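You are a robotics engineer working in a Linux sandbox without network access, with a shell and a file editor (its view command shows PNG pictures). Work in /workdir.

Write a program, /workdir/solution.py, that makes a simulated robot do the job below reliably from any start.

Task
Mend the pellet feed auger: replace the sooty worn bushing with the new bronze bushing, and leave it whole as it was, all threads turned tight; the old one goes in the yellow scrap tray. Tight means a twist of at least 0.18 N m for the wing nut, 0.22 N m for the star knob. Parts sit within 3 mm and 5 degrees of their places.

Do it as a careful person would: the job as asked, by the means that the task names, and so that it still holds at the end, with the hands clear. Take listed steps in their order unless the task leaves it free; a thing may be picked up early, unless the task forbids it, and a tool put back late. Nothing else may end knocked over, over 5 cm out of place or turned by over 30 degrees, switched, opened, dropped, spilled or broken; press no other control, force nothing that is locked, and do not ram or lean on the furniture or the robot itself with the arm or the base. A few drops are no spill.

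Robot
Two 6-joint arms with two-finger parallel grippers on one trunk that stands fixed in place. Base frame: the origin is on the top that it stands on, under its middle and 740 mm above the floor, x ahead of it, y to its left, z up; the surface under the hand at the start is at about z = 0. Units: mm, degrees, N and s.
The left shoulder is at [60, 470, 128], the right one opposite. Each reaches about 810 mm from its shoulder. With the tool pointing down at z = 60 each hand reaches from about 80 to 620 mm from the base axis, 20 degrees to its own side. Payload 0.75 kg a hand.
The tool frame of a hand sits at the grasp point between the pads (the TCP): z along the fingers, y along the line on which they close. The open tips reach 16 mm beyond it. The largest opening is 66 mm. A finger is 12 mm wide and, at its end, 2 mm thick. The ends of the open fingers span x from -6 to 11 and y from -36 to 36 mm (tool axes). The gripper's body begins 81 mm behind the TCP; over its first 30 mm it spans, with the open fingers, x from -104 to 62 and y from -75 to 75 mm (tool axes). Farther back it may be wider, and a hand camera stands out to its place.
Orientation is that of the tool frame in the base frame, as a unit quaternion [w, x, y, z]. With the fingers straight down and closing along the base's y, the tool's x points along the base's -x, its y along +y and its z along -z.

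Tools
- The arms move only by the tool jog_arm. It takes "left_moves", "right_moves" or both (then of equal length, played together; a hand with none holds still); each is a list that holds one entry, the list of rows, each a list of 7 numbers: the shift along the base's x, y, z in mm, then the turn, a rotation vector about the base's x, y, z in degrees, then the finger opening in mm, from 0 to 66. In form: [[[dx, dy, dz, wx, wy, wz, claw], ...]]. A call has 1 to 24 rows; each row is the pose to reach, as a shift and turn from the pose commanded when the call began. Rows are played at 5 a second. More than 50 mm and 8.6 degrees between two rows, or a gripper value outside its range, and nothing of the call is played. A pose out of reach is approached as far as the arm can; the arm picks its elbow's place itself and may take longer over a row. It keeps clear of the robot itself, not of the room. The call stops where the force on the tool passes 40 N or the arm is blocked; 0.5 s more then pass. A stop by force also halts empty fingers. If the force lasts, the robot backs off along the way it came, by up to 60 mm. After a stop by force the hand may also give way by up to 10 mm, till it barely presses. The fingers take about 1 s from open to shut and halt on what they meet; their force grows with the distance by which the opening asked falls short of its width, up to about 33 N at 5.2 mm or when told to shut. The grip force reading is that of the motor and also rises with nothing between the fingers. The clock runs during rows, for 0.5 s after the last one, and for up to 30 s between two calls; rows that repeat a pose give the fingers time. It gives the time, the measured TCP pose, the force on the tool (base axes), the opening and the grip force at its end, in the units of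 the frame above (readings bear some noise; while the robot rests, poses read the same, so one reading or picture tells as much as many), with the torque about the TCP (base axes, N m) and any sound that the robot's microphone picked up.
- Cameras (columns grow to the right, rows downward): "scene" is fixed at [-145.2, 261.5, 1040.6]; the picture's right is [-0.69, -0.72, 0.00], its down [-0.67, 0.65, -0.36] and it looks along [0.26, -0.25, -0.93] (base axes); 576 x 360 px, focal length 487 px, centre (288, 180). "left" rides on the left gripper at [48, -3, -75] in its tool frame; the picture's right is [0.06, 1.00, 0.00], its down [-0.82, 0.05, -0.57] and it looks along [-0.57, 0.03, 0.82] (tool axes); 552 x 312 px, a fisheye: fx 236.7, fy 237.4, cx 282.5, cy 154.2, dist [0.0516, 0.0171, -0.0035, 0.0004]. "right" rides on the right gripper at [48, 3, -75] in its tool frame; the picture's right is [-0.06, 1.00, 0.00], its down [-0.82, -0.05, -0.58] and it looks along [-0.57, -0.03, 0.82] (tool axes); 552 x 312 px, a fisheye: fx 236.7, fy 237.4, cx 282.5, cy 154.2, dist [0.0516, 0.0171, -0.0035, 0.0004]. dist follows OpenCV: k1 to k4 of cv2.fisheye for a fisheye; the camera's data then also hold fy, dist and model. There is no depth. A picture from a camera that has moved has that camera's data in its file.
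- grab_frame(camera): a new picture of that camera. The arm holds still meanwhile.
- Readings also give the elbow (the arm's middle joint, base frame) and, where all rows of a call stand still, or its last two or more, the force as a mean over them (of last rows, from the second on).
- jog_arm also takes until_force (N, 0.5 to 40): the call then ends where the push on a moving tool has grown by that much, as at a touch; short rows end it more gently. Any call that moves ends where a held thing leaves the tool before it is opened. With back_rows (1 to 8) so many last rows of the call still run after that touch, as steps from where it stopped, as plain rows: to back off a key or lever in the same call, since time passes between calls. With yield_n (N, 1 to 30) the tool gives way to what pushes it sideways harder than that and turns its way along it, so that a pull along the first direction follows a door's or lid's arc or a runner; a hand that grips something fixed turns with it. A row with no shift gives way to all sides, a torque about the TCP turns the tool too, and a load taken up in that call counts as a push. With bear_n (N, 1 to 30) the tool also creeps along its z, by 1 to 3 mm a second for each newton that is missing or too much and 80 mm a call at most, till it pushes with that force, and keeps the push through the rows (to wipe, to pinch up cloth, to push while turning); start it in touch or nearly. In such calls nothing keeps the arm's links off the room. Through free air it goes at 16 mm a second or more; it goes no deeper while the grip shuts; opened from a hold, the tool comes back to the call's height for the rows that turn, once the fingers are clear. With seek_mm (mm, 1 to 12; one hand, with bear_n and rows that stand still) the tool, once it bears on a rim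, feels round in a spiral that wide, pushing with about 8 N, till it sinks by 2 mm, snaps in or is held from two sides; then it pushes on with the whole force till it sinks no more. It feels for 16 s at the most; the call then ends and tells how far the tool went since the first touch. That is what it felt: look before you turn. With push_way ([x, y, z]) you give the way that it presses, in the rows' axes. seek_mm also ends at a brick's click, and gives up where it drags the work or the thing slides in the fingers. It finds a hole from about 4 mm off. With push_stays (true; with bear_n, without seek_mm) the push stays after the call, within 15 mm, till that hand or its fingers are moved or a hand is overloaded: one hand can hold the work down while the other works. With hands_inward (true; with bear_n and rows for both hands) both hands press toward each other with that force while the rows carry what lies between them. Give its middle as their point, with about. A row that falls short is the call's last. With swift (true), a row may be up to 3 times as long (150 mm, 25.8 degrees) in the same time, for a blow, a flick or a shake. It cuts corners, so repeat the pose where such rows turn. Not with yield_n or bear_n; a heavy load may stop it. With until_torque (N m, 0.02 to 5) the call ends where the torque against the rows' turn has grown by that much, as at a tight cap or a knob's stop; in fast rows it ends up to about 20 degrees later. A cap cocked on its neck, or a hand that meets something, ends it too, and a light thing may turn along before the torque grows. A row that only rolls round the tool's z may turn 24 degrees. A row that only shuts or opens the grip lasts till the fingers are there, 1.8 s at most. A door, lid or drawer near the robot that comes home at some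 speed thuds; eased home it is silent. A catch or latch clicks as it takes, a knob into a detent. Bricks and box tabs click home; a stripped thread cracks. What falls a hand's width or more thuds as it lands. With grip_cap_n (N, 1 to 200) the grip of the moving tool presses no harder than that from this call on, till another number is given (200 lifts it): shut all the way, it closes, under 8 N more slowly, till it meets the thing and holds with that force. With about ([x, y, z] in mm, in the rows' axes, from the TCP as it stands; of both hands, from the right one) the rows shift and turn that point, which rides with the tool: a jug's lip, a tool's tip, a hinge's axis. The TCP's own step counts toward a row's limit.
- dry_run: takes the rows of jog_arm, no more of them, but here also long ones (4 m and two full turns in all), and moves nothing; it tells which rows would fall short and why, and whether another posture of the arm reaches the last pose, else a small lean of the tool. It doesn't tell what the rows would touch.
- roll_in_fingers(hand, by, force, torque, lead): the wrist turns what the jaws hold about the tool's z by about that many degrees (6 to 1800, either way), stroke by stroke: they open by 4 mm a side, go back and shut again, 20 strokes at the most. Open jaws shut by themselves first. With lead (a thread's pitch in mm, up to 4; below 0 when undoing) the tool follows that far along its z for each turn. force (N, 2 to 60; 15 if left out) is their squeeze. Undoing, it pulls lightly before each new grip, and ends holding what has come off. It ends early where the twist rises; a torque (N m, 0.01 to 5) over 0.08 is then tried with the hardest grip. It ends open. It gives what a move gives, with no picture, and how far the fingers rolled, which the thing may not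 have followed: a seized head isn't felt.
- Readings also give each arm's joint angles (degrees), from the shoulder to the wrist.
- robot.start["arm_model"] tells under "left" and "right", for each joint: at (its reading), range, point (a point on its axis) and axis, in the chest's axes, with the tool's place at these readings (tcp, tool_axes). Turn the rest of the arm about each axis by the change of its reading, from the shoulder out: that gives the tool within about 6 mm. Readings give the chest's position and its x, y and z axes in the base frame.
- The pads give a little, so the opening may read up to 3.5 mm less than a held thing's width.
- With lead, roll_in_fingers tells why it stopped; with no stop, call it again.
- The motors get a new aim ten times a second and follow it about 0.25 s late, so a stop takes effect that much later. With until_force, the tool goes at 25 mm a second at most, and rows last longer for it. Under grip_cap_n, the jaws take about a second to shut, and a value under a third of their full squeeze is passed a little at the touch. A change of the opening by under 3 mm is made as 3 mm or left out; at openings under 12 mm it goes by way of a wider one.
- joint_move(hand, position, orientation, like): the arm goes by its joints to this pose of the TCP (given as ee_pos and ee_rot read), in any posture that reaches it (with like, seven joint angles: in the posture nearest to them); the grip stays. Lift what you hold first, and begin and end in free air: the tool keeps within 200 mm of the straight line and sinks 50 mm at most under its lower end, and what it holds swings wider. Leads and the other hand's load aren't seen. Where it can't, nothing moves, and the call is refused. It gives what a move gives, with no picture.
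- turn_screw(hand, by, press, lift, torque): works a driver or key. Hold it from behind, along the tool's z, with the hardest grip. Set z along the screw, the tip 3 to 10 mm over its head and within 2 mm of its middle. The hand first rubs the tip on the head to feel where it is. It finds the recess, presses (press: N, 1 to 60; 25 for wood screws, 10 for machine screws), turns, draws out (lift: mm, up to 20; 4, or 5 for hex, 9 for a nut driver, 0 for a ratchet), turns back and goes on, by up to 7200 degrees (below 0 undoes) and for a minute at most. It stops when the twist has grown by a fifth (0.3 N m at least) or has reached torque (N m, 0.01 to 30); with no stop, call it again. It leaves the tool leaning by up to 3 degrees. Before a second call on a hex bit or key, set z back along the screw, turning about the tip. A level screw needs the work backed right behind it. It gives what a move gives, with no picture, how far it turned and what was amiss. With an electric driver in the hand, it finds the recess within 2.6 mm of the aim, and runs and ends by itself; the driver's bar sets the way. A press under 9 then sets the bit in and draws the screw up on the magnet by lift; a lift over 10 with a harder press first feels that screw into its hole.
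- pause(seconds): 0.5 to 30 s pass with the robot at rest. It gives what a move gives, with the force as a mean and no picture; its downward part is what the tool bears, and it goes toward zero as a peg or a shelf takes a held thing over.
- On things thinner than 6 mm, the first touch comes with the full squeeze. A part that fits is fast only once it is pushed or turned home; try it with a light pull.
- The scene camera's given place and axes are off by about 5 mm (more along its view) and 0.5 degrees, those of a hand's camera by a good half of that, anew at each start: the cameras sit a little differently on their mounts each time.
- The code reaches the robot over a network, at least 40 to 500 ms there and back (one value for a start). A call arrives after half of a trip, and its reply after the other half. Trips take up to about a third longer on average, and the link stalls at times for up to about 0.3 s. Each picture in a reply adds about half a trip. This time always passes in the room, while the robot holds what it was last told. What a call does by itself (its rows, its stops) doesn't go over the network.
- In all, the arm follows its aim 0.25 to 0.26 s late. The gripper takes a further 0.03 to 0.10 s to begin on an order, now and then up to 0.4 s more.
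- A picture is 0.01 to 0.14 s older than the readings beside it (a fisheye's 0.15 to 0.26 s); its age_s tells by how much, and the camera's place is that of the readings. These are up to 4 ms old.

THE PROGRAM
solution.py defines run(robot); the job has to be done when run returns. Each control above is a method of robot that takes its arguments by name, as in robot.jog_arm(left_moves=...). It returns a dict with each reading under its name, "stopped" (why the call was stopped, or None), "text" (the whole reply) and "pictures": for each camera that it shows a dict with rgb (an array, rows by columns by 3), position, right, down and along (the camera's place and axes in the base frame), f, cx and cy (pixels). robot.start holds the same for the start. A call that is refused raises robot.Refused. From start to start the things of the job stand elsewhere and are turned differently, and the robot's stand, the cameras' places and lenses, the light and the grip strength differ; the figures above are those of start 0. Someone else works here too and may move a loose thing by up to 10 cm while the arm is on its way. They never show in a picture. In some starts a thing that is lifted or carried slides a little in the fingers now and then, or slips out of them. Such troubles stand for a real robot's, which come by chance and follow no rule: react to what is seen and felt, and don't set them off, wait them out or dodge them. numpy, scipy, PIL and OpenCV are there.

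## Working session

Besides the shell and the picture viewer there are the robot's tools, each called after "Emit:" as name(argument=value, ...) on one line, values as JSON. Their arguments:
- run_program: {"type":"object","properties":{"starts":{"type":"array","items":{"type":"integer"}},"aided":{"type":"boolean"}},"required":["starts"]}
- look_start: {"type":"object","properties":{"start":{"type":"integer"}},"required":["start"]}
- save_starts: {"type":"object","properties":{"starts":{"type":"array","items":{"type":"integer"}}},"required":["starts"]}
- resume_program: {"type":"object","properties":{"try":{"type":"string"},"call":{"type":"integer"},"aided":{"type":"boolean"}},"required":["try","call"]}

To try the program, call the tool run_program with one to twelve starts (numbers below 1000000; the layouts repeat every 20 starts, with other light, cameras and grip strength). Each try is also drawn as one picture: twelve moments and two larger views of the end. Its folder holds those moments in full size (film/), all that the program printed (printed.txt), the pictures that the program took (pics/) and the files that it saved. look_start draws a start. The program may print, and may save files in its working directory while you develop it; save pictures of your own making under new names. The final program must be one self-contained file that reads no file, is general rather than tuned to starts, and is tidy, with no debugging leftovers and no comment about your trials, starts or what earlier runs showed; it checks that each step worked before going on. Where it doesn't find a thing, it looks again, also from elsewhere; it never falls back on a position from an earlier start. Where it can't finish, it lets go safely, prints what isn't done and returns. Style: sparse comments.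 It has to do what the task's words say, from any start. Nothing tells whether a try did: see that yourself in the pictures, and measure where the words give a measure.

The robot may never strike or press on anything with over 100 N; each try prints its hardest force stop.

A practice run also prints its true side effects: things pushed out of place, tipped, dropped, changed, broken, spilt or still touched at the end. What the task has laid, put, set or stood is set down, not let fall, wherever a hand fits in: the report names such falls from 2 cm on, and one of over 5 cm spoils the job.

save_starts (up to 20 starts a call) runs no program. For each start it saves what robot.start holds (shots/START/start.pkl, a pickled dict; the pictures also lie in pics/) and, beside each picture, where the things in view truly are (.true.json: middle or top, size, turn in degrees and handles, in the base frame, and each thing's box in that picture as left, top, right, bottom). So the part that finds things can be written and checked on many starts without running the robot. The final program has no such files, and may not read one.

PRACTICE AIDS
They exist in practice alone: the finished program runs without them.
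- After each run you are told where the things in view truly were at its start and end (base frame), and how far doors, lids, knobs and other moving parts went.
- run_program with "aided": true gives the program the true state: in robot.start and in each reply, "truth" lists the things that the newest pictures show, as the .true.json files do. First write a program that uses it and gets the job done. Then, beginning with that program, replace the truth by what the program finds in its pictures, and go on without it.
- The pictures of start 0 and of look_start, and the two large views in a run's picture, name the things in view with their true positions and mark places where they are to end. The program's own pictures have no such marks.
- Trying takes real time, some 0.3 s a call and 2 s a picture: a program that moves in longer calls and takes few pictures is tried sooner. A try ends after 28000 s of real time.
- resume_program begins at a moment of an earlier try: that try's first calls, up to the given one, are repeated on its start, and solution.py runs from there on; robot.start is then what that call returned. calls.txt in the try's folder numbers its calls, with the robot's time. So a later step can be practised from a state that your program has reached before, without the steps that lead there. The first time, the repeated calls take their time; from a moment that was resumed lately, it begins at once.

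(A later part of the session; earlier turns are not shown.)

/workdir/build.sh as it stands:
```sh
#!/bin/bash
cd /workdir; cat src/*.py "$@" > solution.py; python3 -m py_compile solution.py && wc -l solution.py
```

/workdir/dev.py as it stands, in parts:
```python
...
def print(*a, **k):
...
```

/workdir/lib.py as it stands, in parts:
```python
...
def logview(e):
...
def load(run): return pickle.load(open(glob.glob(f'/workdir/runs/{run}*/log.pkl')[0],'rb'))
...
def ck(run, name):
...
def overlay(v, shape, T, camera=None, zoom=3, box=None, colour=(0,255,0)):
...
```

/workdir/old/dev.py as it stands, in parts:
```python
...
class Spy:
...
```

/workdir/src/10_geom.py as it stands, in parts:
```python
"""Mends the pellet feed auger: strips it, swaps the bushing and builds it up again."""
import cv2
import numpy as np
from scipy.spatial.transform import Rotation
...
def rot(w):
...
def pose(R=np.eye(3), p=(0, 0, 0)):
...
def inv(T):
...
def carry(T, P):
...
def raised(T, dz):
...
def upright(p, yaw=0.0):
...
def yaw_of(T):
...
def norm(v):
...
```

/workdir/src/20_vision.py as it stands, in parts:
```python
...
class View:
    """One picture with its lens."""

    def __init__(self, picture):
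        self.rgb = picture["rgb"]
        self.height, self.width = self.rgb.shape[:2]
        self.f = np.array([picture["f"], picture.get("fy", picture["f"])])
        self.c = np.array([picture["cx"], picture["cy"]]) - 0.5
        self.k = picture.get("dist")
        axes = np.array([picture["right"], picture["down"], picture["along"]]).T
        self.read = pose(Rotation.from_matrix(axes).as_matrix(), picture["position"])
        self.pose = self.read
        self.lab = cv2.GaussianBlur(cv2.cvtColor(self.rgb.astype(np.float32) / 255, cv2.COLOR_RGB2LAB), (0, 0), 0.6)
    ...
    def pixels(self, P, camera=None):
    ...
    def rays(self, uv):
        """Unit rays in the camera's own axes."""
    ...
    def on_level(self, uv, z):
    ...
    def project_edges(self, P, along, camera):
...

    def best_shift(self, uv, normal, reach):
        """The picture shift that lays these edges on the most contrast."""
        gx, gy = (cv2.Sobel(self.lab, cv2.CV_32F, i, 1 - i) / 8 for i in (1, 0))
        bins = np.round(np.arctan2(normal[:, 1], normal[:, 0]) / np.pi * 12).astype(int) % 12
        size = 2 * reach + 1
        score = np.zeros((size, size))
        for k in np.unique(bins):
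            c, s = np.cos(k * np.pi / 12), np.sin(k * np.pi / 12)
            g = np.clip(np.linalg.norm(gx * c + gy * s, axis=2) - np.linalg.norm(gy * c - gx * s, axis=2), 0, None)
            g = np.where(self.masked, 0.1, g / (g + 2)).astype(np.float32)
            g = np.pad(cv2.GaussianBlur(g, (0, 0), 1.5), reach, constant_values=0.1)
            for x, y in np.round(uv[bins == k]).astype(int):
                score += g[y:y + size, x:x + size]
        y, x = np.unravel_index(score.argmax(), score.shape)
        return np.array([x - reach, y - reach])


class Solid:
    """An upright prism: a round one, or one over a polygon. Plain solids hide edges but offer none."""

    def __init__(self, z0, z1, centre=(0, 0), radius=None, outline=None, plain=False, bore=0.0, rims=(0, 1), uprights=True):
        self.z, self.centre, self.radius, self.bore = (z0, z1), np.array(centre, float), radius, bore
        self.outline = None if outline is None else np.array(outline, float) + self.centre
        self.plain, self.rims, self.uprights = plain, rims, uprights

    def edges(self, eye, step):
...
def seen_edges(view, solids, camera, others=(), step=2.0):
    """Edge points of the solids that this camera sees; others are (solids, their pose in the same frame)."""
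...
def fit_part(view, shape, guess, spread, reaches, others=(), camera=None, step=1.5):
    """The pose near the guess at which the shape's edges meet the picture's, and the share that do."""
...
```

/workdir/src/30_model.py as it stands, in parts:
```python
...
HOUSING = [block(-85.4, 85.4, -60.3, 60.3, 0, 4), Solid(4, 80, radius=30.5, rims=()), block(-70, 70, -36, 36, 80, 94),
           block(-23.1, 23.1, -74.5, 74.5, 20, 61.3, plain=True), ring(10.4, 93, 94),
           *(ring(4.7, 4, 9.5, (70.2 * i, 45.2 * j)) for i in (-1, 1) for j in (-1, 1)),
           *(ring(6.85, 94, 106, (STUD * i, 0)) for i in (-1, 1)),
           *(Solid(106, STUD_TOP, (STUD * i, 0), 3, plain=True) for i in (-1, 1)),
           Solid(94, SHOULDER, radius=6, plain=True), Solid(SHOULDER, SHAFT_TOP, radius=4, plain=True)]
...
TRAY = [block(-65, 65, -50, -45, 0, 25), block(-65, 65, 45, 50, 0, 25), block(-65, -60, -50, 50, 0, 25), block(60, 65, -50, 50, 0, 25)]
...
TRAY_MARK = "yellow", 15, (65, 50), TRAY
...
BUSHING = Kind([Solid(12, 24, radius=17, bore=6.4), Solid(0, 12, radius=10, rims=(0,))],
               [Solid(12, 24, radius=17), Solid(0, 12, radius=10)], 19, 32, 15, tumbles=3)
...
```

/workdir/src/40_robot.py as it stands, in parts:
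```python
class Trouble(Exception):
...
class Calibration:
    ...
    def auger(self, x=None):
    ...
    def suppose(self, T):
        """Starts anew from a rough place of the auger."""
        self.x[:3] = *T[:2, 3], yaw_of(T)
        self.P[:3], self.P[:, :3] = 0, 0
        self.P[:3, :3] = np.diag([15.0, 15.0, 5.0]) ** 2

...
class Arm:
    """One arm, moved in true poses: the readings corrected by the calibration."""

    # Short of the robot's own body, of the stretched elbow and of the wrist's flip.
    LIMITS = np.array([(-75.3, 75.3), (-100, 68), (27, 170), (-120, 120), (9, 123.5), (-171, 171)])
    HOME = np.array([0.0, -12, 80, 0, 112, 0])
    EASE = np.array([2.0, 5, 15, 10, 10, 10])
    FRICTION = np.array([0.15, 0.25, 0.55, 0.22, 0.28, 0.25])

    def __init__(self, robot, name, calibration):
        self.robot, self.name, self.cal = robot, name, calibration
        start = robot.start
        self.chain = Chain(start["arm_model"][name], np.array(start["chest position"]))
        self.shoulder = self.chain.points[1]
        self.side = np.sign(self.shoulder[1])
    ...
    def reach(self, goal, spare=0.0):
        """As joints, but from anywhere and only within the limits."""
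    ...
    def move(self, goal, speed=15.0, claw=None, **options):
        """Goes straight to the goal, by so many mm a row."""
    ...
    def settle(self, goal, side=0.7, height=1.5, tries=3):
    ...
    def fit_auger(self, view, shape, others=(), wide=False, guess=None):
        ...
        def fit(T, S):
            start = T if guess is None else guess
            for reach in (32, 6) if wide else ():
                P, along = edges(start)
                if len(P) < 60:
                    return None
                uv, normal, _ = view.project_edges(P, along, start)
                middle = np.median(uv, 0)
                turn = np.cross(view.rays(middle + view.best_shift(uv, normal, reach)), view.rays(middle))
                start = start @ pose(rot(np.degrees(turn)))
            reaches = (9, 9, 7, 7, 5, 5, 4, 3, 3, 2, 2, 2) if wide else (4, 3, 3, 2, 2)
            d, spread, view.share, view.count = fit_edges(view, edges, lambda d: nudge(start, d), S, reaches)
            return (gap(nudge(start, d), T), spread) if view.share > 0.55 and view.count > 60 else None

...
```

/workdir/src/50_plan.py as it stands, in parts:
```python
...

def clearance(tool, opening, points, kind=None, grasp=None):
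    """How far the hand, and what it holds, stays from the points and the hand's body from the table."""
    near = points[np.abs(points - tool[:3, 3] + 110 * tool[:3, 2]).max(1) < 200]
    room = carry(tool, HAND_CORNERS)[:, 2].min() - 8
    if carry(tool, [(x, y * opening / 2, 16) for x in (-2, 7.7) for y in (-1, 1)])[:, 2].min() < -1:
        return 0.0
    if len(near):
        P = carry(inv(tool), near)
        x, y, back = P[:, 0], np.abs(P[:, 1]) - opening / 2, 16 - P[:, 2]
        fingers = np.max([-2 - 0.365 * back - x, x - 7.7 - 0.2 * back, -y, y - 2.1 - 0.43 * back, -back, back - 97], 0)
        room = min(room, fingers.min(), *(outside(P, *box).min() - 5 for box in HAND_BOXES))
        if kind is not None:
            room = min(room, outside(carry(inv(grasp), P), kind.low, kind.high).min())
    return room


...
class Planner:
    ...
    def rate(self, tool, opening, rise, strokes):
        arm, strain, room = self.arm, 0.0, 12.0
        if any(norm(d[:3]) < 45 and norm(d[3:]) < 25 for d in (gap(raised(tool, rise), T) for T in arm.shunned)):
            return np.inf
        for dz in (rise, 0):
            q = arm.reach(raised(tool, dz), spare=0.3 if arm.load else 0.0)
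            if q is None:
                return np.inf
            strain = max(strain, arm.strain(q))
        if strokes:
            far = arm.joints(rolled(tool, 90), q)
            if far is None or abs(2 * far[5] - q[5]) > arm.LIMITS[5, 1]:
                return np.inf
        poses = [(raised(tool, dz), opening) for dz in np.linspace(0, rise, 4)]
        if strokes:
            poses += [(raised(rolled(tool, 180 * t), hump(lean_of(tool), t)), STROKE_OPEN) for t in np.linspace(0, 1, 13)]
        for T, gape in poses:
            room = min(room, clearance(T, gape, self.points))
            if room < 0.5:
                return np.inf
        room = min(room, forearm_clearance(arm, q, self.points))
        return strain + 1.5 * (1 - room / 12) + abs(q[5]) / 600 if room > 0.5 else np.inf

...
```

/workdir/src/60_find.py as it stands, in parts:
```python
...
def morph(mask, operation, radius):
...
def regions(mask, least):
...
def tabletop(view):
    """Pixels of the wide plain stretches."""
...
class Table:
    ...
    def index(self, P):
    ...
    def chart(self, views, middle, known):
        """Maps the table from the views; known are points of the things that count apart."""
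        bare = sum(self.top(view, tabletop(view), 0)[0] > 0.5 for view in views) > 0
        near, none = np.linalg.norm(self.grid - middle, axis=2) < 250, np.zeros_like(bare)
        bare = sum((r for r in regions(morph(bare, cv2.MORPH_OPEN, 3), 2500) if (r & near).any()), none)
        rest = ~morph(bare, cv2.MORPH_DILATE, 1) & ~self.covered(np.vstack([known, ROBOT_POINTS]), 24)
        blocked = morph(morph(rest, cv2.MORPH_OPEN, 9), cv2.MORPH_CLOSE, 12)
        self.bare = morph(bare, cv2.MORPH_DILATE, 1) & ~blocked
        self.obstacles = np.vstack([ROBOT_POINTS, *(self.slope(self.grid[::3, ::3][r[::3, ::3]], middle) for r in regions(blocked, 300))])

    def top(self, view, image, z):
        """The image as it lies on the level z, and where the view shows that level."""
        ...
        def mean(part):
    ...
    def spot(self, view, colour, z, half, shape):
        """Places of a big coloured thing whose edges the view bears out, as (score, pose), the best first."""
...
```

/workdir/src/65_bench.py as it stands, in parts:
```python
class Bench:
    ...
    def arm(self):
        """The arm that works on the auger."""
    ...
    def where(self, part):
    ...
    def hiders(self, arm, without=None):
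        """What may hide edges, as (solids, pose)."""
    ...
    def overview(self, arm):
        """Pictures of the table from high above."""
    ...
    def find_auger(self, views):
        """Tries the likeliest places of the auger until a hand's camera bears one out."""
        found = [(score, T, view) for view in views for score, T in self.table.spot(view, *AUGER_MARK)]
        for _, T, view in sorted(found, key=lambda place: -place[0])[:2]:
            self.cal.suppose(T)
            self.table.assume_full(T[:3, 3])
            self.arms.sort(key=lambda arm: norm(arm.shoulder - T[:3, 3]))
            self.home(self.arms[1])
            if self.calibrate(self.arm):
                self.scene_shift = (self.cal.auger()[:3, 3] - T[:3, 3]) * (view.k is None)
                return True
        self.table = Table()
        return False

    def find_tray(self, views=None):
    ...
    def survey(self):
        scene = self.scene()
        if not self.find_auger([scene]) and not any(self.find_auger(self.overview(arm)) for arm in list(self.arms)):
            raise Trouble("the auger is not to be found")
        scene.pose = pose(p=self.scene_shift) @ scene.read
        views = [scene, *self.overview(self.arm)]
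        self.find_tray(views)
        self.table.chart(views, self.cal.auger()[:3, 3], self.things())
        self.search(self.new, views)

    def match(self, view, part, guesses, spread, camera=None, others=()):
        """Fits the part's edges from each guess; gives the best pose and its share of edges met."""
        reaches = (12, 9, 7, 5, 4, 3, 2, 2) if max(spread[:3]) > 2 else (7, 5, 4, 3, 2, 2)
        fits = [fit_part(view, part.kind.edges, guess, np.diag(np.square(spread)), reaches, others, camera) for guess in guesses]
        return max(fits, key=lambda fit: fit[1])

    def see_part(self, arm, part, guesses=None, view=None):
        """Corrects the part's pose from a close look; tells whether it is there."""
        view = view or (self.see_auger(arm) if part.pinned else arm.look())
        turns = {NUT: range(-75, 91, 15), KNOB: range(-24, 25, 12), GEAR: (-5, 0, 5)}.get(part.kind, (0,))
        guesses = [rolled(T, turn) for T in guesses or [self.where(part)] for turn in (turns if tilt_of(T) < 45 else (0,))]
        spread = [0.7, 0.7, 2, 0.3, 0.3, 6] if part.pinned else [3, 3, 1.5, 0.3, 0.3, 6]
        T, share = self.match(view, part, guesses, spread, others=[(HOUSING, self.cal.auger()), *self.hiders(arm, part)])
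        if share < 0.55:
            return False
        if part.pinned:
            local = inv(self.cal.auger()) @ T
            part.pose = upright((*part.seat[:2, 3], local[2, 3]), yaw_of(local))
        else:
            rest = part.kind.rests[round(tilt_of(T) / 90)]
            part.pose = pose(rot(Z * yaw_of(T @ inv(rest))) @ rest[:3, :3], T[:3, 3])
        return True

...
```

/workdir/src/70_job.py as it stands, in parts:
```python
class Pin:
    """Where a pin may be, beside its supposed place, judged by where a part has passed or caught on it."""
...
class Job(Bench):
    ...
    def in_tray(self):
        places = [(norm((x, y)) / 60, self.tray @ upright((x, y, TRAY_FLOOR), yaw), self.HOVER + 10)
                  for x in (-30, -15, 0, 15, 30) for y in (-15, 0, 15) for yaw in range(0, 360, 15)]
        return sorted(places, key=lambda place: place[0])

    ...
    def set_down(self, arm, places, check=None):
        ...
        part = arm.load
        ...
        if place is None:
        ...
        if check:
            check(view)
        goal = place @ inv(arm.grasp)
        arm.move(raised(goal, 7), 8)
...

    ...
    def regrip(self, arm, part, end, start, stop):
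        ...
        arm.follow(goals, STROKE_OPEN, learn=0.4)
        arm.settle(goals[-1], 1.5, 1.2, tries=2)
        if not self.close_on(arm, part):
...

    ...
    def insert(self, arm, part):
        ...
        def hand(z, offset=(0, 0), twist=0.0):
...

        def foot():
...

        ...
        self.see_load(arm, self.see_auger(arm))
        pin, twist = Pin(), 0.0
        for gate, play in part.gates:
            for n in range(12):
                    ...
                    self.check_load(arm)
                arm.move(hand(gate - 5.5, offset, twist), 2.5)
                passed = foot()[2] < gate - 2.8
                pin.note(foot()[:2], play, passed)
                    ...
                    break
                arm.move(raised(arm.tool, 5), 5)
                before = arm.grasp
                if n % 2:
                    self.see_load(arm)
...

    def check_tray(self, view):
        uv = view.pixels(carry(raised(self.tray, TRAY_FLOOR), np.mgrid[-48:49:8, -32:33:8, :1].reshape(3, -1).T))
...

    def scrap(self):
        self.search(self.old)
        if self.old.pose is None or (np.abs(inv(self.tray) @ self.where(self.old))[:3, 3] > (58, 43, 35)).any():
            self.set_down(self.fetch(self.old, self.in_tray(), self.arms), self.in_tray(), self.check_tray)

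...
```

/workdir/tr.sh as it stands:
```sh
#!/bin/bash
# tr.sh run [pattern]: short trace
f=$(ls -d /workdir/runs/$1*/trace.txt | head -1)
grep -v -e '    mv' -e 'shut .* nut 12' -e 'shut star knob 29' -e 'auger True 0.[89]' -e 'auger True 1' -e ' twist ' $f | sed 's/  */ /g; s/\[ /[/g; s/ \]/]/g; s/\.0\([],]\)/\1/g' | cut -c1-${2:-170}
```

```bash
cd /workdir && python3 - <<'EOF'
def sub(f, a, b):
    s=open('src/'+f).read(); assert s.count(a)>=1,(f,a); open('src/'+f,'w').write(s.replace(a,b))
s=open('src/20_vision.py').read()
a=s.index('    def best_shift(');b=s.index('class Solid:')
s=s[:a]+'''    @functools.cached_property
    def contrasts(self):
        """For each of 12 directions, how much of an edge lies across it at each pixel."""
        gx, gy = (cv2.Sobel(self.lab, cv2.CV_32F, i, 1 - i) / 8 for i in (1, 0))
        maps = []
        for a in np.arange(12) * np.pi / 12:
            c, s = np.cos(a), np.sin(a)
            g = np.clip(np.linalg.norm(gx * c + gy * s, axis=2) - np.linalg.norm(gy * c - gx * s, axis=2), 0, None)
            g = np.where(self.masked, 0.1, g / (g + 2)).astype(np.float32)
            maps.append(np.pad(cv2.GaussianBlur(g, (0, 0), 1.5), self.MARGIN, constant_values=0.1))
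        return maps

    def best_turn(self, P, along, camera, reach):
        """The turn of the camera, by up to reach pixels, that lays these edges on the most contrast."""
        uv, normal, _ = self.project_edges(P, along, camera)
        bins = np.round(np.arctan2(normal[:, 1], normal[:, 0]) / np.pi * 12).astype(int) % 12
        size, middle = 2 * reach + 1, np.median(uv, 0)
        score = sum(self.contrasts[k][y:y + size, x:x + size] for k, (x, y) in zip(bins, np.round(uv).astype(int) + self.MARGIN - reach))
        y, x = np.unravel_index(score.argmax(), score.shape)
        return pose(rot(np.degrees(np.cross(self.rays(middle + (x - reach, y - reach)), self.rays(middle)))))


'''+s[b:]
s=s.replace('''    """One picture with its lens."""
''','''    """One picture with its lens."""

    MARGIN = 32
''')
s+='''def slide_into_place(view, shape, guess, reach):
    """The guess, slid along the table to where the shape's edges best meet the picture's."""
    camera = inv(guess) @ view.pose
    P, along = seen_edges(view, shape, camera)
    if len(P) < 8:
        return guess
    middle = carry(guess, P.mean(0))
    uv = view.pixels(middle, view.pose @ inv(view.best_turn(P, along, camera, reach)))
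    return pose(p=view.on_level(uv, middle[2]) - middle) @ guess


'''
open('src/20_vision.py','w').write(s)
sub('10_geom.py','import cv2\n','import functools\n\nimport cv2\n')
sub('40_robot.py','''                uv, normal, _ = view.project_edges(P, along, start)
                middle = np.median(uv, 0)
                turn = np.cross(view.rays(middle + view.best_shift(uv, normal, reach)), view.rays(middle))
                start = start @ pose(rot(np.degrees(turn)))
''','''                start = start @ view.best_turn(P, along, start, reach)
''')
sub('40_robot.py','np.diag([15.0, 15.0, 5.0])','np.diag([22.0, 22.0, 5.0])')
sub('40_robot.py','(-100, 68)','(-18, 68)')
sub('40_robot.py',"# Short of the robot's own body, of the stretched elbow and of the wrist's flip.","# Short of the robot's own body, of a wall behind the shoulder, of the stretched elbow and of the wrist's flip.")
sub('40_robot.py','EASE = np.array([2.0, 5, 15, 10, 10, 10])','EASE = np.array([2.0, 5, 22, 10, 10, 10])')
sub('50_plan.py','''def clearance(tool, opening, points, kind=None, grasp=None):''','''def clearance(tool, opening, points, kind=None, grasp=None):''')
sub('50_plan.py','''    if carry(tool, [(x, y * opening / 2, 16) for x in (-2, 7.7) for y in (-1, 1)])[:, 2].min() < -1:
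        return 0.0
''','')
sub('50_plan.py','''        for dz in (rise, 0):
            q = arm.reach(raised(tool, dz), spare=0.3 if arm.load else 0.0)''','''        # A hold that is already taken gets some leeway.
        spare, dip = (0.3, 5) if arm.load else (0.0, 1)
        if carry(tool, [(x, y * opening / 2, 16) for x in (-2, 7.7) for y in (-1, 1)])[:, 2].min() < -dip:
            return np.inf
        for dz in (rise, 0):
            q = arm.reach(raised(tool, dz), spare)''')
sub('60_find.py','''        bare = sum(self.top(view, tabletop(view), 0)[0] > 0.5 for view in views) > 0
        near, none = np.linalg.norm(self.grid - middle, axis=2) < 250, np.zeros_like(bare)
        bare = sum((r for r in regions(morph(bare, cv2.MORPH_OPEN, 3), 2500) if (r & near).any()), none)
''','''        distance, none = np.linalg.norm(self.grid - middle, axis=2), np.zeros_like(self.bare)
        plain = (morph(self.top(view, tabletop(view), 0)[0] > 0.5, cv2.MORPH_ERODE, 1) for view in views)
        bare = sum((r for mask in plain for r in regions(mask, 30) if distance[r].min() < 380), none)
        bare = morph(sum((r for r in regions(morph(bare, cv2.MORPH_OPEN, 2), 2000) if distance[r].min() < 250), none), cv2.MORPH_DILATE, 1)
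''')
sub('65_bench.py','self.scene_shift = (self.cal.auger()[:3, 3] - T[:3, 3]) * (view.k is None)','self.scene_shift += (self.cal.auger()[:3, 3] - T[:3, 3]) * (view.k is None)')
sub('65_bench.py','''        if not self.find_auger([scene]) and not any(self.find_auger(self.overview(arm)) for arm in list(self.arms)):
''','''        if not (self.arm.calibrated or self.find_auger([scene]) or any(self.find_auger(self.overview(arm)) for arm in list(self.arms))):
''')
sub('65_bench.py','''        spread = [0.7, 0.7, 2, 0.3, 0.3, 6] if part.pinned else [3, 3, 1.5, 0.3, 0.3, 6]
        T, share = self.match(view, part, guesses, spread, others=[(HOUSING, self.cal.auger()), *self.hiders(arm, part)])
''','''        spread = [0.7, 0.7, 2, 0.3, 0.3, 6] if part.pinned else [2, 2, 1.5, 0.3, 0.3, 6]
        if not part.pinned:
            guesses += [slide_into_place(view, part.kind.edges, T, 24) for T in guesses]
        T, share = self.match(view, part, guesses, spread, others=[(HOUSING, self.cal.auger()), *self.hiders(arm, part)])
''')
sub('65_bench.py','''        reaches = (12, 9, 7, 5, 4, 3, 2, 2) if max(spread[:3]) > 2 else (7, 5, 4, 3, 2, 2)
        fits = [fit_part(view, part.kind.edges, guess, np.diag(np.square(spread)), reaches, others, camera) for guess in guesses]
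''','''        fits = [fit_part(view, part.kind.edges, guess, np.diag(np.square(spread)), (7, 5, 4, 3, 2, 2), others, camera) for guess in guesses]
''')
sub('70_job.py','arm.settle(goals[-1], 1.5, 1.2, tries=2)','arm.settle(goals[-1], 1.5, 1.2, tries=4)')
sub('70_job.py','''        pin, twist = Pin(), 0.0
''','''        pin, twist, drift = Pin(), 0.0, np.zeros(2)
''')
sub('70_job.py','''                arm.move(hand(gate - 5.5, offset, twist), 2.5)
''','''                arm.move(hand(gate - 5.5, offset - drift, twist), 2.5)
''')
sub('70_job.py','''                arm.move(raised(arm.tool, 5), 5)
                before = arm.grasp
''','''                drift = np.clip(drift + 0.7 * (foot()[:2] - offset), -2.5, 2.5)
                arm.move(raised(arm.tool, 5), 5)
                before = arm.grasp
''')
EOF
cat > /tmp/a.py <<'EOF'
exec(open('/workdir/lib.py').read())
import time
L=load('025_start41');ims=[]
for i,p in ((10,(276,-12,0)),(23,(288,-16,0))):
    v=logview(L[i]);t=time.time()
    g=slide_into_place(v,BUSHING.edges,upright(p),24)
    T,s=fit_part(v,BUSHING.edges,g,np.diag(np.square([2,2,1.5,.3,.3,6])),(7,5,4,3,2,2));print(g[:3,3],T[:3,3],s,time.time()-t)
    ims.append(overlay(v,BUSHING.edges,T,box=55))
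for run in ('024','025_start50'):
    L=load(run);job=ck(run,'ck_6')
    e=[e for e in L if e.get('load')=='worn bushing'][-1];v=logview(e)
    f=job.table.spot(v,*TRAY_MARK);print(job.tray[:3,3],yaw_of(job.tray),[(round(s,2),T[:2,3],round(yaw_of(T))) for s,T in f])
    ims.append(cv2.resize(overlay(v,TRAY,f[0][1]),(330,330)))
cv2.imwrite('/tmp/m.png',np.hstack(ims))
EOF
python3 /tmp/a.py
```

```text
[277.55  -6.8    0.  ] [276.97  -6.46  -0.01] 0.1958041958041958 0.26090025901794434
[291.6   -9.75  -0.  ] [290.79 -10.     0.02] 0.1527777777777778 0.2798283100128174
[ 137.03 -233.07   -0.  ] 92.53801639640889 [(np.float32(0.28), array([ 135.97, -231.43]), 90), (np.float32(0.05), array([ 135.61, -319.89]), 90), (np.float32(0.04), array([ 124.57, -276.52]), 156)]
[ 151.38 -151.37   -0.  ] 4.828208349846259 [(np.float32(0.19), array([ 148.58, -156.62]), 5), (np.float32(0.06), array([ 192.92, -139.79]), 96), (np.float32(0.02), array([ 137.07, -107.46]), 24)]
```

View /tmp/m.png

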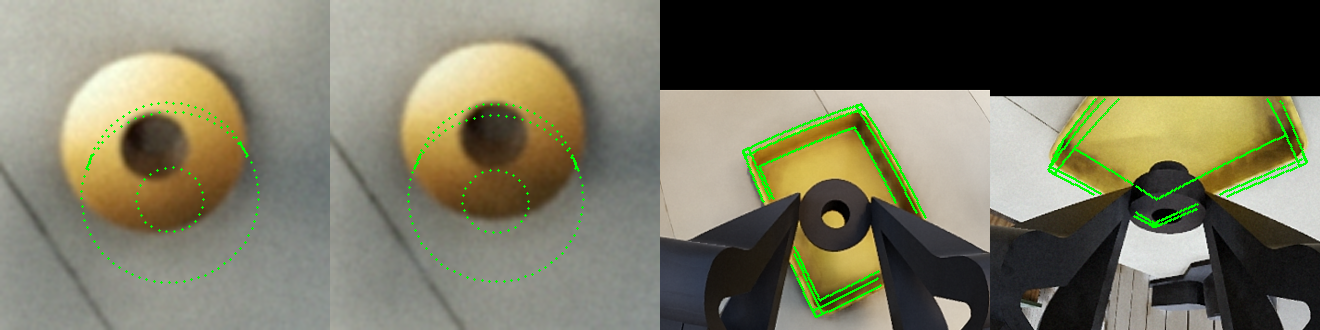

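```bash
cd /workdir && cat > ed.py <<'EOF'
def sub(f, a, b):
    p='/workdir/'+('src/' if f[0].isdigit() else '')+f
    s=open(p).read(); assert s.count(a)>=1,(f,a); open(p,'w').write(s.replace(a,b))
def between(f, a, b, new):
    p='/workdir/'+('src/' if f[0].isdigit() else '')+f
    s=open(p).read(); i=s.index(a); j=s.index(b,i+1) if b else len(s); open(p,'w').write(s[:i]+new+s[j:])
EOF
python3 - <<'EOF'
from ed import *
sub('20_vision.py','view.pose @ inv(view.best_turn(P, along, camera, reach))','view.pose @ view.best_turn(P, along, camera, reach)')
between('70_job.py','    def check_tray(','    def scrap(','''    def inside_tray(self, T, margin):
        return (np.abs(inv(self.tray) @ T)[:3, 3] < (60 - margin, 45 - margin, 35)).all()

    def check_tray(self, view, place):
        found = [T for score, T in self.table.spot(view, *TRAY_MARK) if score > 0.08]
        if found:
            self.tray = found[0]
        else:
            self.find_tray()
        if not found or not self.inside_tray(place, 22):
            raise Trouble("the tray is not where it was")

''')
sub('70_job.py',"or (np.abs(inv(self.tray) @ self.where(self.old))[:3, 3] > (58, 43, 35)).any():","or not self.inside_tray(self.where(self.old), 2):")
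sub('70_job.py',"            check(view)\n","            check(view, place)\n")
sub('70_job.py',"for x in (-30, -15, 0, 15, 30) for y in (-15, 0, 15)","for x in (-28, -14, 0, 14, 28) for y in (-13, 0, 13)")
EOF
python3 /tmp/a.py | head -2; ./build.sh dev.py
```

```text
[274.47 -17.12   0.  ] [274.57 -17.32   0.45] 0.927536231884058 0.24549388885498047
[284.49 -22.1   -0.  ] [284.52 -21.88   0.24] 0.8785714285714286 0.24535393714904785
1804 solution.py
```

Emit:
run_program(starts=[61,54,56], aided=true)

```text
start 61: the program ran to its end; ended at 390 s after 246 calls; force stops 1, the hardest at 40 N; side effects: none; picture: runs/026_start61/film.png
truly, at the start (base frame, mm): new bronze bushing middle [286.0, -25.0, 12.0], turned 1.0 degrees; retainer plate middle [115.0, -110.0, 111.0], turned 90.0 degrees; drive gear middle [115.0, -110.0, 143.0], turned 90.0 degrees; wing nut middle [115.0, -165.0, 126.0], turned 90.0 degrees; wing nut middle [115.0, -55.0, 126.0], turned 90.0 degrees; star knob middle [115.0, -110.0, 164.0], turned 90.0 degrees; yellow scrap tray inside top [120.0, 180.0, 4.0], turned 90.0 degrees
truly, at the end (base frame, mm): new bronze bushing middle [286.0, -25.0, 12.0], turned 1.0 degrees; retainer plate middle [115.0, -110.0, 111.0], turned 90.0 degrees; drive gear middle [228.0, -266.0, 7.0], turned -179.0 degrees; wing nut middle [115.0, -165.0, 129.0], turned -23.0 degrees; wing nut middle [115.0, -55.0, 126.0], turned 90.0 degrees; star knob middle [142.0, -302.0, 15.0], turned -60.0 degrees; yellow scrap tray inside top [120.0, 180.0, 4.0], turned 90.0 degrees; leaflet middle [-210.0, -82.0, 133.0], turned 82.0 degrees; yellow scrap tray middle [120.0, 180.0, 13.0], turned 90.0 degrees
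188 304s MISHAP 3 the fingers lost the second wing nut
197 315s MISHAP 3 the second wing nut is not to be seen
205 326s MISHAP 3 the second wing nut is not to be seen
213 339s MISHAP 3 the second wing nut is not to be seen
221 352s MISHAP 3 the second wing nut is not to be seen
229 364s MISHAP 3 the second wing nut is not to be seen
237 377s MISHAP 3 the second wing nut is not to be seen
245 389s MISHAP 3 the second wing nut is not to be seen
245 389s FAILED 3 take off the second wing nut Trouble('gave up')
real 254 s, cpu 45 s

start 54: the program ran to its end; ended at 852 s after 541 calls; force stops 0; side effects: none; picture: runs/026_start54/film.png
truly, at the start (base frame, mm): new bronze bushing middle [129.0, 98.0, 12.0], turned -89.0 degrees; retainer plate middle [235.0, 60.0, 111.0], turned -90.0 degrees; drive gear middle [235.0, 60.0, 143.0], turned -90.0 degrees; wing nut middle [235.0, 115.0, 126.0], turned -90.0 degrees; wing nut middle [235.0, 5.0, 126.0], turned -90.0 degrees; star knob middle [235.0, 60.0, 164.0], turned -90.0 degrees; yellow scrap tray inside top [166.0, -105.0, 4.0], turned -121.0 degrees; leaflet middle [434.0, 33.0, 133.0], turned -106.0 degrees; yellow scrap tray middle [166.0, -105.0, 13.0], turned -121.0 degrees
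truly, at the end (base frame, mm): retainer plate middle [234.0, 59.0, 111.0], turned -90.0 degrees; drive gear middle [163.0, 249.0, 7.0], turned -88.0 degrees; wing nut middle [235.0, 115.0, 126.0], turned -86.0 degrees; wing nut middle [233.0, 324.0, 10.0], turned -61.0 degrees; star knob middle [261.0, 270.0, 15.0], turned 91.0 degrees; sooty worn bushing middle [168.0, -118.0, 16.0], turned -120.0 degrees; yellow scrap tray inside top [166.0, -105.0, 4.0], turned -121.0 degrees; enamel mug middle [600.0, 640.0, 40.0], turned 50.0 degrees
454 726s MISHAP 10 the second wing nut is not where it was
528 839s MISHAP 10 the arm finds no way to a pose
530 843s MISHAP 10 the arm finds no way to a pose
532 845s MISHAP 10 the arm finds no way to a pose
534 847s MISHAP 10 the arm finds no way to a pose
536 848s MISHAP 10 the arm finds no way to a pose
538 850s MISHAP 10 the arm finds no way to a pose
540 852s MISHAP 10 the arm finds no way to a pose
540 852s FAILED 10 fit the second wing nut Trouble('gave up')
real 521 s, cpu 93 s

start 56: the program ran to its end; ended at 679 s after 320 calls; force stops 0; side effects: none; picture: runs/026_start56/film.png
truly, at the start (base frame, mm): new bronze bushing middle [108.0, -15.0, 12.0], turned 96.0 degrees; retainer plate middle [285.0, 110.0, 111.0], turned -90.0 degrees; drive gear middle [285.0, 110.0, 143.0], turned -90.0 degrees; wing nut middle [285.0, 165.0, 126.0], turned -90.0 degrees; wing nut middle [285.0, 55.0, 126.0], turned -90.0 degrees; star knob middle [285.0, 110.0, 164.0], turned -90.0 degrees; yellow scrap tray inside top [280.0, -180.0, 4.0], turned -90.0 degrees; leaflet middle [474.0, 128.0, 133.0], turned -82.0 degrees; yellow scrap tray middle [280.0, -180.0, 13.0], turned -90.0 degrees
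truly, at the end (base frame, mm): new bronze bushing middle [108.0, -15.0, 12.0], turned 96.0 degrees; retainer plate middle [433.0, 474.0, 5.0], turned -61.0 degrees; drive gear middle [269.0, 397.0, 7.0], turned -31.0 degrees; wing nut middle [171.0, 237.0, 10.0], turned -151.0 degrees; wing nut middle [354.0, 456.0, 10.0], turned -30.0 degrees; star knob middle [230.0, 298.0, 15.0], turned 120.0 degrees; sooty worn bushing middle [127.0, 362.0, 12.0], turned 97.0 degrees; yellow scrap tray inside top [280.0, -180.0, 4.0], turned -90.0 degrees; leaflet middle [474.0, 128.0, 133.0], turned -82.0 degrees; yellow scrap tray middle [280.0, -180.0, 13.0], turned -90.0 degrees
113 212s MISHAP 2 the arm finds no way to a pose
306 594s MISHAP 6 the tray is not where it was
309 605s MISHAP 6 the worn bushing slipped out of the fingers
319 649s MISHAP 6 the arm finds no way to a pose
319 649s MISHAP 6 no hand can bring the worn bushing to its place
319 649s FAILED 6 put the worn bushing in the tray Trouble('gave up')
real 1183 s, cpu 845 s
```

```bash
cd /workdir && awk '($1>=172 && $1<=206)' runs/026_start61/trace.txt | cut -c1-160 | sed 's/  */ /g'; echo; ./tr.sh 026_start54 | awk '$1>=440 && $1<=530' | cut -c1-140
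```

```text
172 280s mv [ 97.6 -160.9 141.4] y-15 t13 err [-6.2 2.6 2.6 0.8 0.9 1.1] op 45.60 F [-2.7 4.2 15.7] tw 0.12
173 281s mv [ 97.6 -160.9 141.4] y-15 t13 err [-6.2 2.6 2.6 0.8 0.9 1.1] op 45.60 F [-2.9 0.8 14.4] tw 0.19
174 283s shut second wing nut 9.10
175 285s mv [ 118.9 -169.7 142.9] y161 t11 err [15.1 -6.2 3.6 -0.2 -1.3 -2.6] op 2.90 F [ 5.7 -11.9 12.2] tw -0.03
176 288s mv [ 99.4 -159.9 141.4] y-16 t13 err [-4.4 3.5 2.1 1. 0.7 0.7] op 44.50 F [-1.1 -0.1 16.3] tw 0.15
177 289s mv [ 99.2 -160.4 141.4] y-16 t13 err [-4.6 3. 2.1 0.8 0.9 0.6] op 45.50 F [-2. 3.9 13.6] tw 0.07
178 290s mv [ 99.2 -160.4 141.4] y-16 t13 err [-4.6 3. 2.1 0.8 0.9 0.6] op 45.60 F [-1.2 5.1 13.4] tw 0.07
179 290s mv [ 99.2 -160.4 141.4] y-16 t13 err [-4.6 3. 2.1 0.8 0.9 0.7] op 45.60 F [-0.5 4.9 13.3] tw 0.02
180 291s mv [ 99.3 -160.7 141.5] y-16 t13 err [-4.5 2.7 2.2 0.8 0.9 0.7] op 45.70 F [ 0.6 7.5 13.2] tw 0.07
181 293s shut second wing nut 10.80
182 295s mv [ 117.3 -168.1 143.3] y162 t11 err [13.5 -4.7 3.5 0.2 -1.4 -1.7] op 2.90 F [ 5.7 -8.7 9.6] tw 0.03
183 298s mv [ 95.5 -161.1 141.3] y-15 t13 err [-8.3 2.3 1.5 0.6 1. 1.6] op 44.30 F [-3.5 -0.3 17.8] tw 0.27
184 299s mv [ 95.4 -161.1 141.3] y-15 t13 err [-8.4 2.3 1.5 0.7 1. 1.3] op 44.30 F [-4.9 -3.9 16.1] tw 0.13
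185 300s mv [ 95.2 -161.4 141.4] y-15 t13 err [-8.6 2. 1.6 0.5 1.1 1.4] op 45.10 F [-4.2 1.3 14.9] tw 0.10
186 301s mv [ 95.3 -161.2 141.4] y-15 t13 err [-8.5 2.2 1.6 0.6 1. 1.3] op 44.80 F [-5.1 -4.1 15.2] tw 0.13
187 302s mv [ 95.3 -161.1 141.3] y-15 t13 err [-8.5 2.3 1.5 0.6 1. 1.2] op 44.40 F [-4.9 -5.7 17.8] tw 0.13
188 304s shut second wing nut 6.60
188 304s MISHAP 3 the fingers lost the second wing nut
190 306s mv [ 97.4 -162.7 162.9] y-16 t13 err [ 0.6 -0. 1.3 -0. 0.1 -0. ] op 20.50 F [-0.6 0.9 -5.5] tw 0.05
191 307s mv [ 96.5 -163.4 184.2] y-16 t13 err [-0.9 -0.7 1.2 0.1 0.2 0.1] op 20.50 F [-0.4 1.5 -5.6] tw 0.00
193 312s mv [ 103.3 -164.1 167.7] y-16 t12 err [-0.5 -0.7 -7.1 -0.3 -0.1 0.7] op 32.50 F [-0.1 1.4 4.2] tw -0.03
195 313s pic 20 auger False 0.32 367 corr [0. 0. 0. 0. 0. 0.] at [ 103.3 -163.8 167.6] y-16 t12
195 313s pic 20 part second wing nut [ 101.6 -162.3 119.6] y166 t0 moved [ 0.2 0.4 -0.1 -0. 0. -13.2] n 12 share 0.48 [([115.0, -165.0, 129.0], -23.
197 315s pic 21 auger False 0.33 364 corr [0. 0. 0. 0. 0. 0.] at [ 103.3 -163.9 167.3] y-16 t12
197 315s pic 21 part second wing nut [ 101.4 -162.4 119.8] y166 t0 moved [ -0. 0.3 0.1 -0. 0. -12.8] n 12 share 0.51 [([115.0, -165.0, 129.0], -23.
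197 315s MISHAP 3 the second wing nut is not to be seen
198 317s mv [ 122.2 -148.5 215.1] y38 t20 err [-0.2 1.8 -3.9 -0.1 0.2 0.9] op 65.50 F [-3.5 -7.8 -4.3] tw -0.02
200 318s pic 22 auger True 0.86 344 corr [-1.1 -0.2 0.3 0. 0.3 0.2] at [ 121.5 -148.6 215.7] y38 t20
200 318s pic 22 part second wing nut [ 101.6 -164. 122.3] y155 t0 moved [ 0.2 -1.2 0. 0. 0. 51.7] n 12 share 0.96 [([115.0, -165.0, 129.0], -23.0, 0),
201 323s mv [ 104. -162.9 175.5] y156 t12 err [ 0.1 0.7 -1.9 0.2 -0. 0.2] op 32.50 F [2.6 9.3 2. ] tw 0.01
203 324s pic 23 auger False 0.29 512 corr [0. 0. 0. 0. 0. 0.] at [ 105.5 -163.3 175.5] y156 t12
203 324s pic 23 part second wing nut [ 101.5 -162.9 122.9] y156 t0 moved [ -0.1 0. 0.5 -0. 0. -14.7] n 12 share 0.46 [([115.0, -165.0, 129.0], -23.
205 326s pic 24 auger False 0.29 512 corr [0. 0. 0. 0. 0. 0.] at [ 105.4 -163.5 175.5] y156 t12
205 326s pic 24 part second wing nut [ 101.3 -162.9 123.1] y156 t0 moved [ -0.3 0. 0.8 0. -0. -14.8] n 12 share 0.44 [([115.0, -165.0, 129.0], -23.
205 326s MISHAP 3 the second wing nut is not to be seen
206 330s mv [ 121.7 -149. 215. ] y37 t20 err [-0.9 1.5 -4. -0.5 -0. 0.1] op 65.50 F [-3.3 -8.7 -3.6] tw 0.01

448 716s pic 46 part first wing nut [229.2 107.3 116.4] y-86 t0 moved [0.5 0.5 0.3 -0. -0. 11.7] n 12 share 0.75 [([235, 115, 126], -86, 0),
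448 716s STEP 10 fit the second wing nut
454 726s pic 47 part second wing nut [280.6 339.1 -0.1] y-61 t0 moved [5.6 13. -0.1 -0. -0. 74.9] n 24 share 0.04 [([235, 115, 126], -86, 0)
454 726s MISHAP 10 the second wing nut is not where it was
458 731s blobs second wing nut [48] [400. 232.] [12. 44.] [216. 132.] [236. 316.]
463 738s blobs second wing nut [49] [160. 412.] [184. 252.] [408. 232.] [236. 320.]
463 738s pic 49 part second wing nut [412.7 243.7 -0.4] y-33 t0 moved [13.1 12.8 -0.4 -0. 0. 42.5] n 24 share 0.47 [([235, 115, 126], -86, 0
468 749s blobs second wing nut [50] [116. -368.] [124. -232.] [88. -208.] [92. -164.]
473 756s blobs second wing nut [51] [340. 68.] [364. 148.] [36. 36.] [260. 128.]
477 762s blobs second wing nut [52] [400. 236.] [152. 432.] [104. 380.] [232. 316.]
481 768s blobs second wing nut [53] [184. 252.] [236. 320.] [404. 236.] [164. 416.]
481 768s pic 53 part second wing nut [413.5 245.6 0.1] y-17 t0 moved [17. 14.5 0.1 -0. 0. 57.9] n 24 share 0.44 [([235, 115, 126], -86, 0), 
484 772s blobs second wing nut [54] [220. 316.] [152. 492.] [152. 452.] [104. 380.]
484 772s pic 54 part second wing nut [167.8 454.8 -0.3] y88 t0 moved [-1.2 0.2 -0.3 -0. 0. 162.7] n 24 share 0.46 [([235, 115, 126], -86, 0)
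487 776s blobs second wing nut [55] [240. 324.] [32. 380.] [144. 428.] [160. 260.]
504 798s blobs second wing nut [56, 57, 58, 59, 60, 61] [396. 232.] [540. 596.] [8. -384.] [152. 496.]
508 805s blobs second wing nut [62] [236. 320.] [184. 256.] [160. 416.] [416. 232.]
508 805s pic 62 part second wing nut [396.9 225.3 -0.4] y71 t0 moved [-9.3 -0.5 -0.4 0. -0. 146.4] n 24 share 0.51 [([235, 115, 126], -86, 0
511 810s blobs second wing nut [63] [628. 596.]
516 820s pic 64 FINGERS FAILED
516 820s pic 64 auger False 0.50 498 corr [0. 0. 0. 0. 0. 0.] at [207. -2.2 253.7] y67 t10
516 820s pic 64 auger True 0.76 531 corr [-13.5 13.1 3.4 2.1 0.9 -3.8] at [193.5 10.9 257.2] y64 t12
519 824s pic 65 auger True 0.63 478 corr [6.5 -0.7 -1.3 -0.3 -0.2 0.7] at [226.7 10.6 226.7] y72 t10
522 827s pic 66 auger True 0.68 402 corr [2.8 0.5 -0. 0.6 -0.2 0.3] at [254.2 11.6 226.1] y107 t10
527 838s ! jog_arm ["right hand out of reach, approached as far as the arm can: row 1 (row 1: the arm would meet the robot's body; short by 
528 839s MISHAP 10 the arm finds no way to a pose
530 843s ! jog_arm ['right hand out of reach, approached as far as the arm can: row 1 (row 1: joint 5 at its end (1 is at the shoulder); sho
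530 843s MISHAP 10 the arm finds no way to a pose
```

```bash
cd /workdir && ./tr.sh 026_start56 | awk '($1>=100 && $1<=125) || $1>=285' | cut -c1-150;  awk '($1>=296 && $1<=310)' runs/026_start56/trace.txt | grep ' mv' | cut -c1-160 | sed 's/  */ /g'
```

```text
104 196s pic 14 part star knob [239. 301.5 -0.9] y0 t0 moved [3.8 0.8 -0.9 -0. -0. 23.9] n 10 share 1.00 [([230, 298, 15], 120, 0)]
104 196s STEP 2 take off the drive gear
108 204s pic 15 part drive gear [295.9 113.6 134.9] y91 t0 moved [0.4 -0.8 -1.1 0.1 0. 0.1] n 3 share 1.00 [([285, 110, 143], -90, 0)]
110 208s shut drive gear 53.30
113 212s pic 16 held drive gear [-1.4 0.2 16.9] y-150 t0 moved [-1.3 0.2 -0.6 -0.1 -0.1 -0.1] n 1 share 0.96 [([284, 112, 181], -90, 0)]
113 212s MISHAP 2 the arm finds no way to a pose
119 228s pic 17 held drive gear [-1.5 0.2 17.] y-150 t0 moved [-0.1 -0. 0.1 0.1 0.1 0.1] n 1 share 0.98 [([268, 399, 41], -31, 0)]
290 554s pic 30 part retainer plate [440.1 478.8 0.2] y120 t0 moved [-0.3 0.1 0.2 0.1 0. -0.1] n 2 share 0.99 [([433, 474, 5], -61, 0)]
290 554s STEP 6 put the worn bushing in the tray
296 576s pic 31 part worn bushing [295.1 114.4 82.4] y91 t0 moved [-0.1 0. 0.4 -0. -0. -0.] n 1 share 0.89 [([285, 110, 94], -90, 0)]
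298 580s shut worn bushing 30.60
301 584s pic 32 held worn bushing [-8.3 0. 29.4] y153 t24 moved [0.2 0. -0. 0.1 0.4 0.4] n 1 share 0.95 [([285, 110, 184], -97, 0)]
306 594s pic 33 held worn bushing [-9. 0.1 31.] y152 t23 moved [-0.7 0. 1.6 -0. 0.7 -0.] n 1 share 0.99 [([282, -153, 59], 113, 2)]
306 594s MISHAP 6 the tray is not where it was
309 605s ! jog_arm ['stopped in row 6 (left hand): the held thing left the tool; ']
309 605s MISHAP 6 the worn bushing slipped out of the fingers
314 611s blobs worn bushing [34] [132. 364.] [256. 400.] [432. 444.] [152. 444.]
317 615s blobs worn bushing [35] [132. 368.] [152. 436.] [388. 508.] [152. 476.]
317 615s pic 35 part worn bushing [134.4 364.5 22.6] y0 t0 moved [-1.2 1.3 22.6 -0. 180. -0.] n 52 share 0.93 [([127, 362, 12], 97, 180)]
318 647s ! jog_arm ["left hand out of reach, approached as far as the arm can: row 3 (row 3: the arm would meet the robot's body; short by 8.0 mm and 
319 649s MISHAP 6 the arm finds no way to a pose
319 649s MISHAP 6 no hand can bring the worn bushing to its place
319 649s MISHAP 6 no hand can bring the worn bushing to its place
319 649s MISHAP 6 no hand can bring the worn bushing to its place
319 649s MISHAP 6 no hand can bring the worn bushing to its place
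319 649s MISHAP 6 no hand can bring the worn bushing to its place
319 649s FAILED 6 put the worn bushing in the tray Trouble('gave up')
Traceback (most recent call last):
 File "solution.py", line 1795, in run
 if job.attempt(traced, arguments, CFG.get('tries', 8)): raise Trouble('gave up')
 ^^^^^^^^^^^^^^^^^^^^^^^^
<run_path>.Trouble: gave up
297 578s mv [292.9 110.3 114. ] y-120 t24 err [ 0.1 0.2 0.1 -0.1 0.1 -0.3] op 53.60 F [ 0.5 -0.6 4. ] tw -0.06
299 583s mv [293.4 110.1 201.9] y-119 t24 err [-0. -0.5 -2.4 0.3 0. 0.2] op 30.60 F [ 0. -2.1 -5.8] tw 0.01
302 587s mv [292.6 108.8 241.1] y-119 t24 err [-0.9 -1.2 -1.5 0. 0.2 -0.1] op 30.60 F [-5.4 12.5 -6.1] tw -0.03
303 591s mv [268.9 -77.7 238.9] y91 t23 err [ 2.1 1. -0.4 0. 0.1 0.1] op 30.60 F [-3.7 6.8 -2.5] tw 0.02
304 593s mv [ 295.8 -143.9 78.9] y91 t23 err [ 0.1 0.8 -0.4 0.4 0.1 -0.2] op 30.60 F [-8. 16.5 -2. ] tw 0.03
307 599s mv [274.8 -95.3 197.7] y91 t23 err [ 0.7 -0.3 -1.3 0.1 0. 0.1] op 30.60 F [ 9.2 -20.3 3.1] tw -0.05
308 603s mv [163.3 316.4 227.4] y-60 t23 err [ 1.6 -0.2 0.3 0.1 -0.1 0.1] op 30.60 F [ 3.8 -6.2 0.7] tw -0.03
309 605s mv [162. 318.2 68.2] y-59 t23 err [ 0.3 1.5 1.1 -0.1 -0.2 0.2] op 0.00 F [-0.3 1.2 -0.9] tw 0.01
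```

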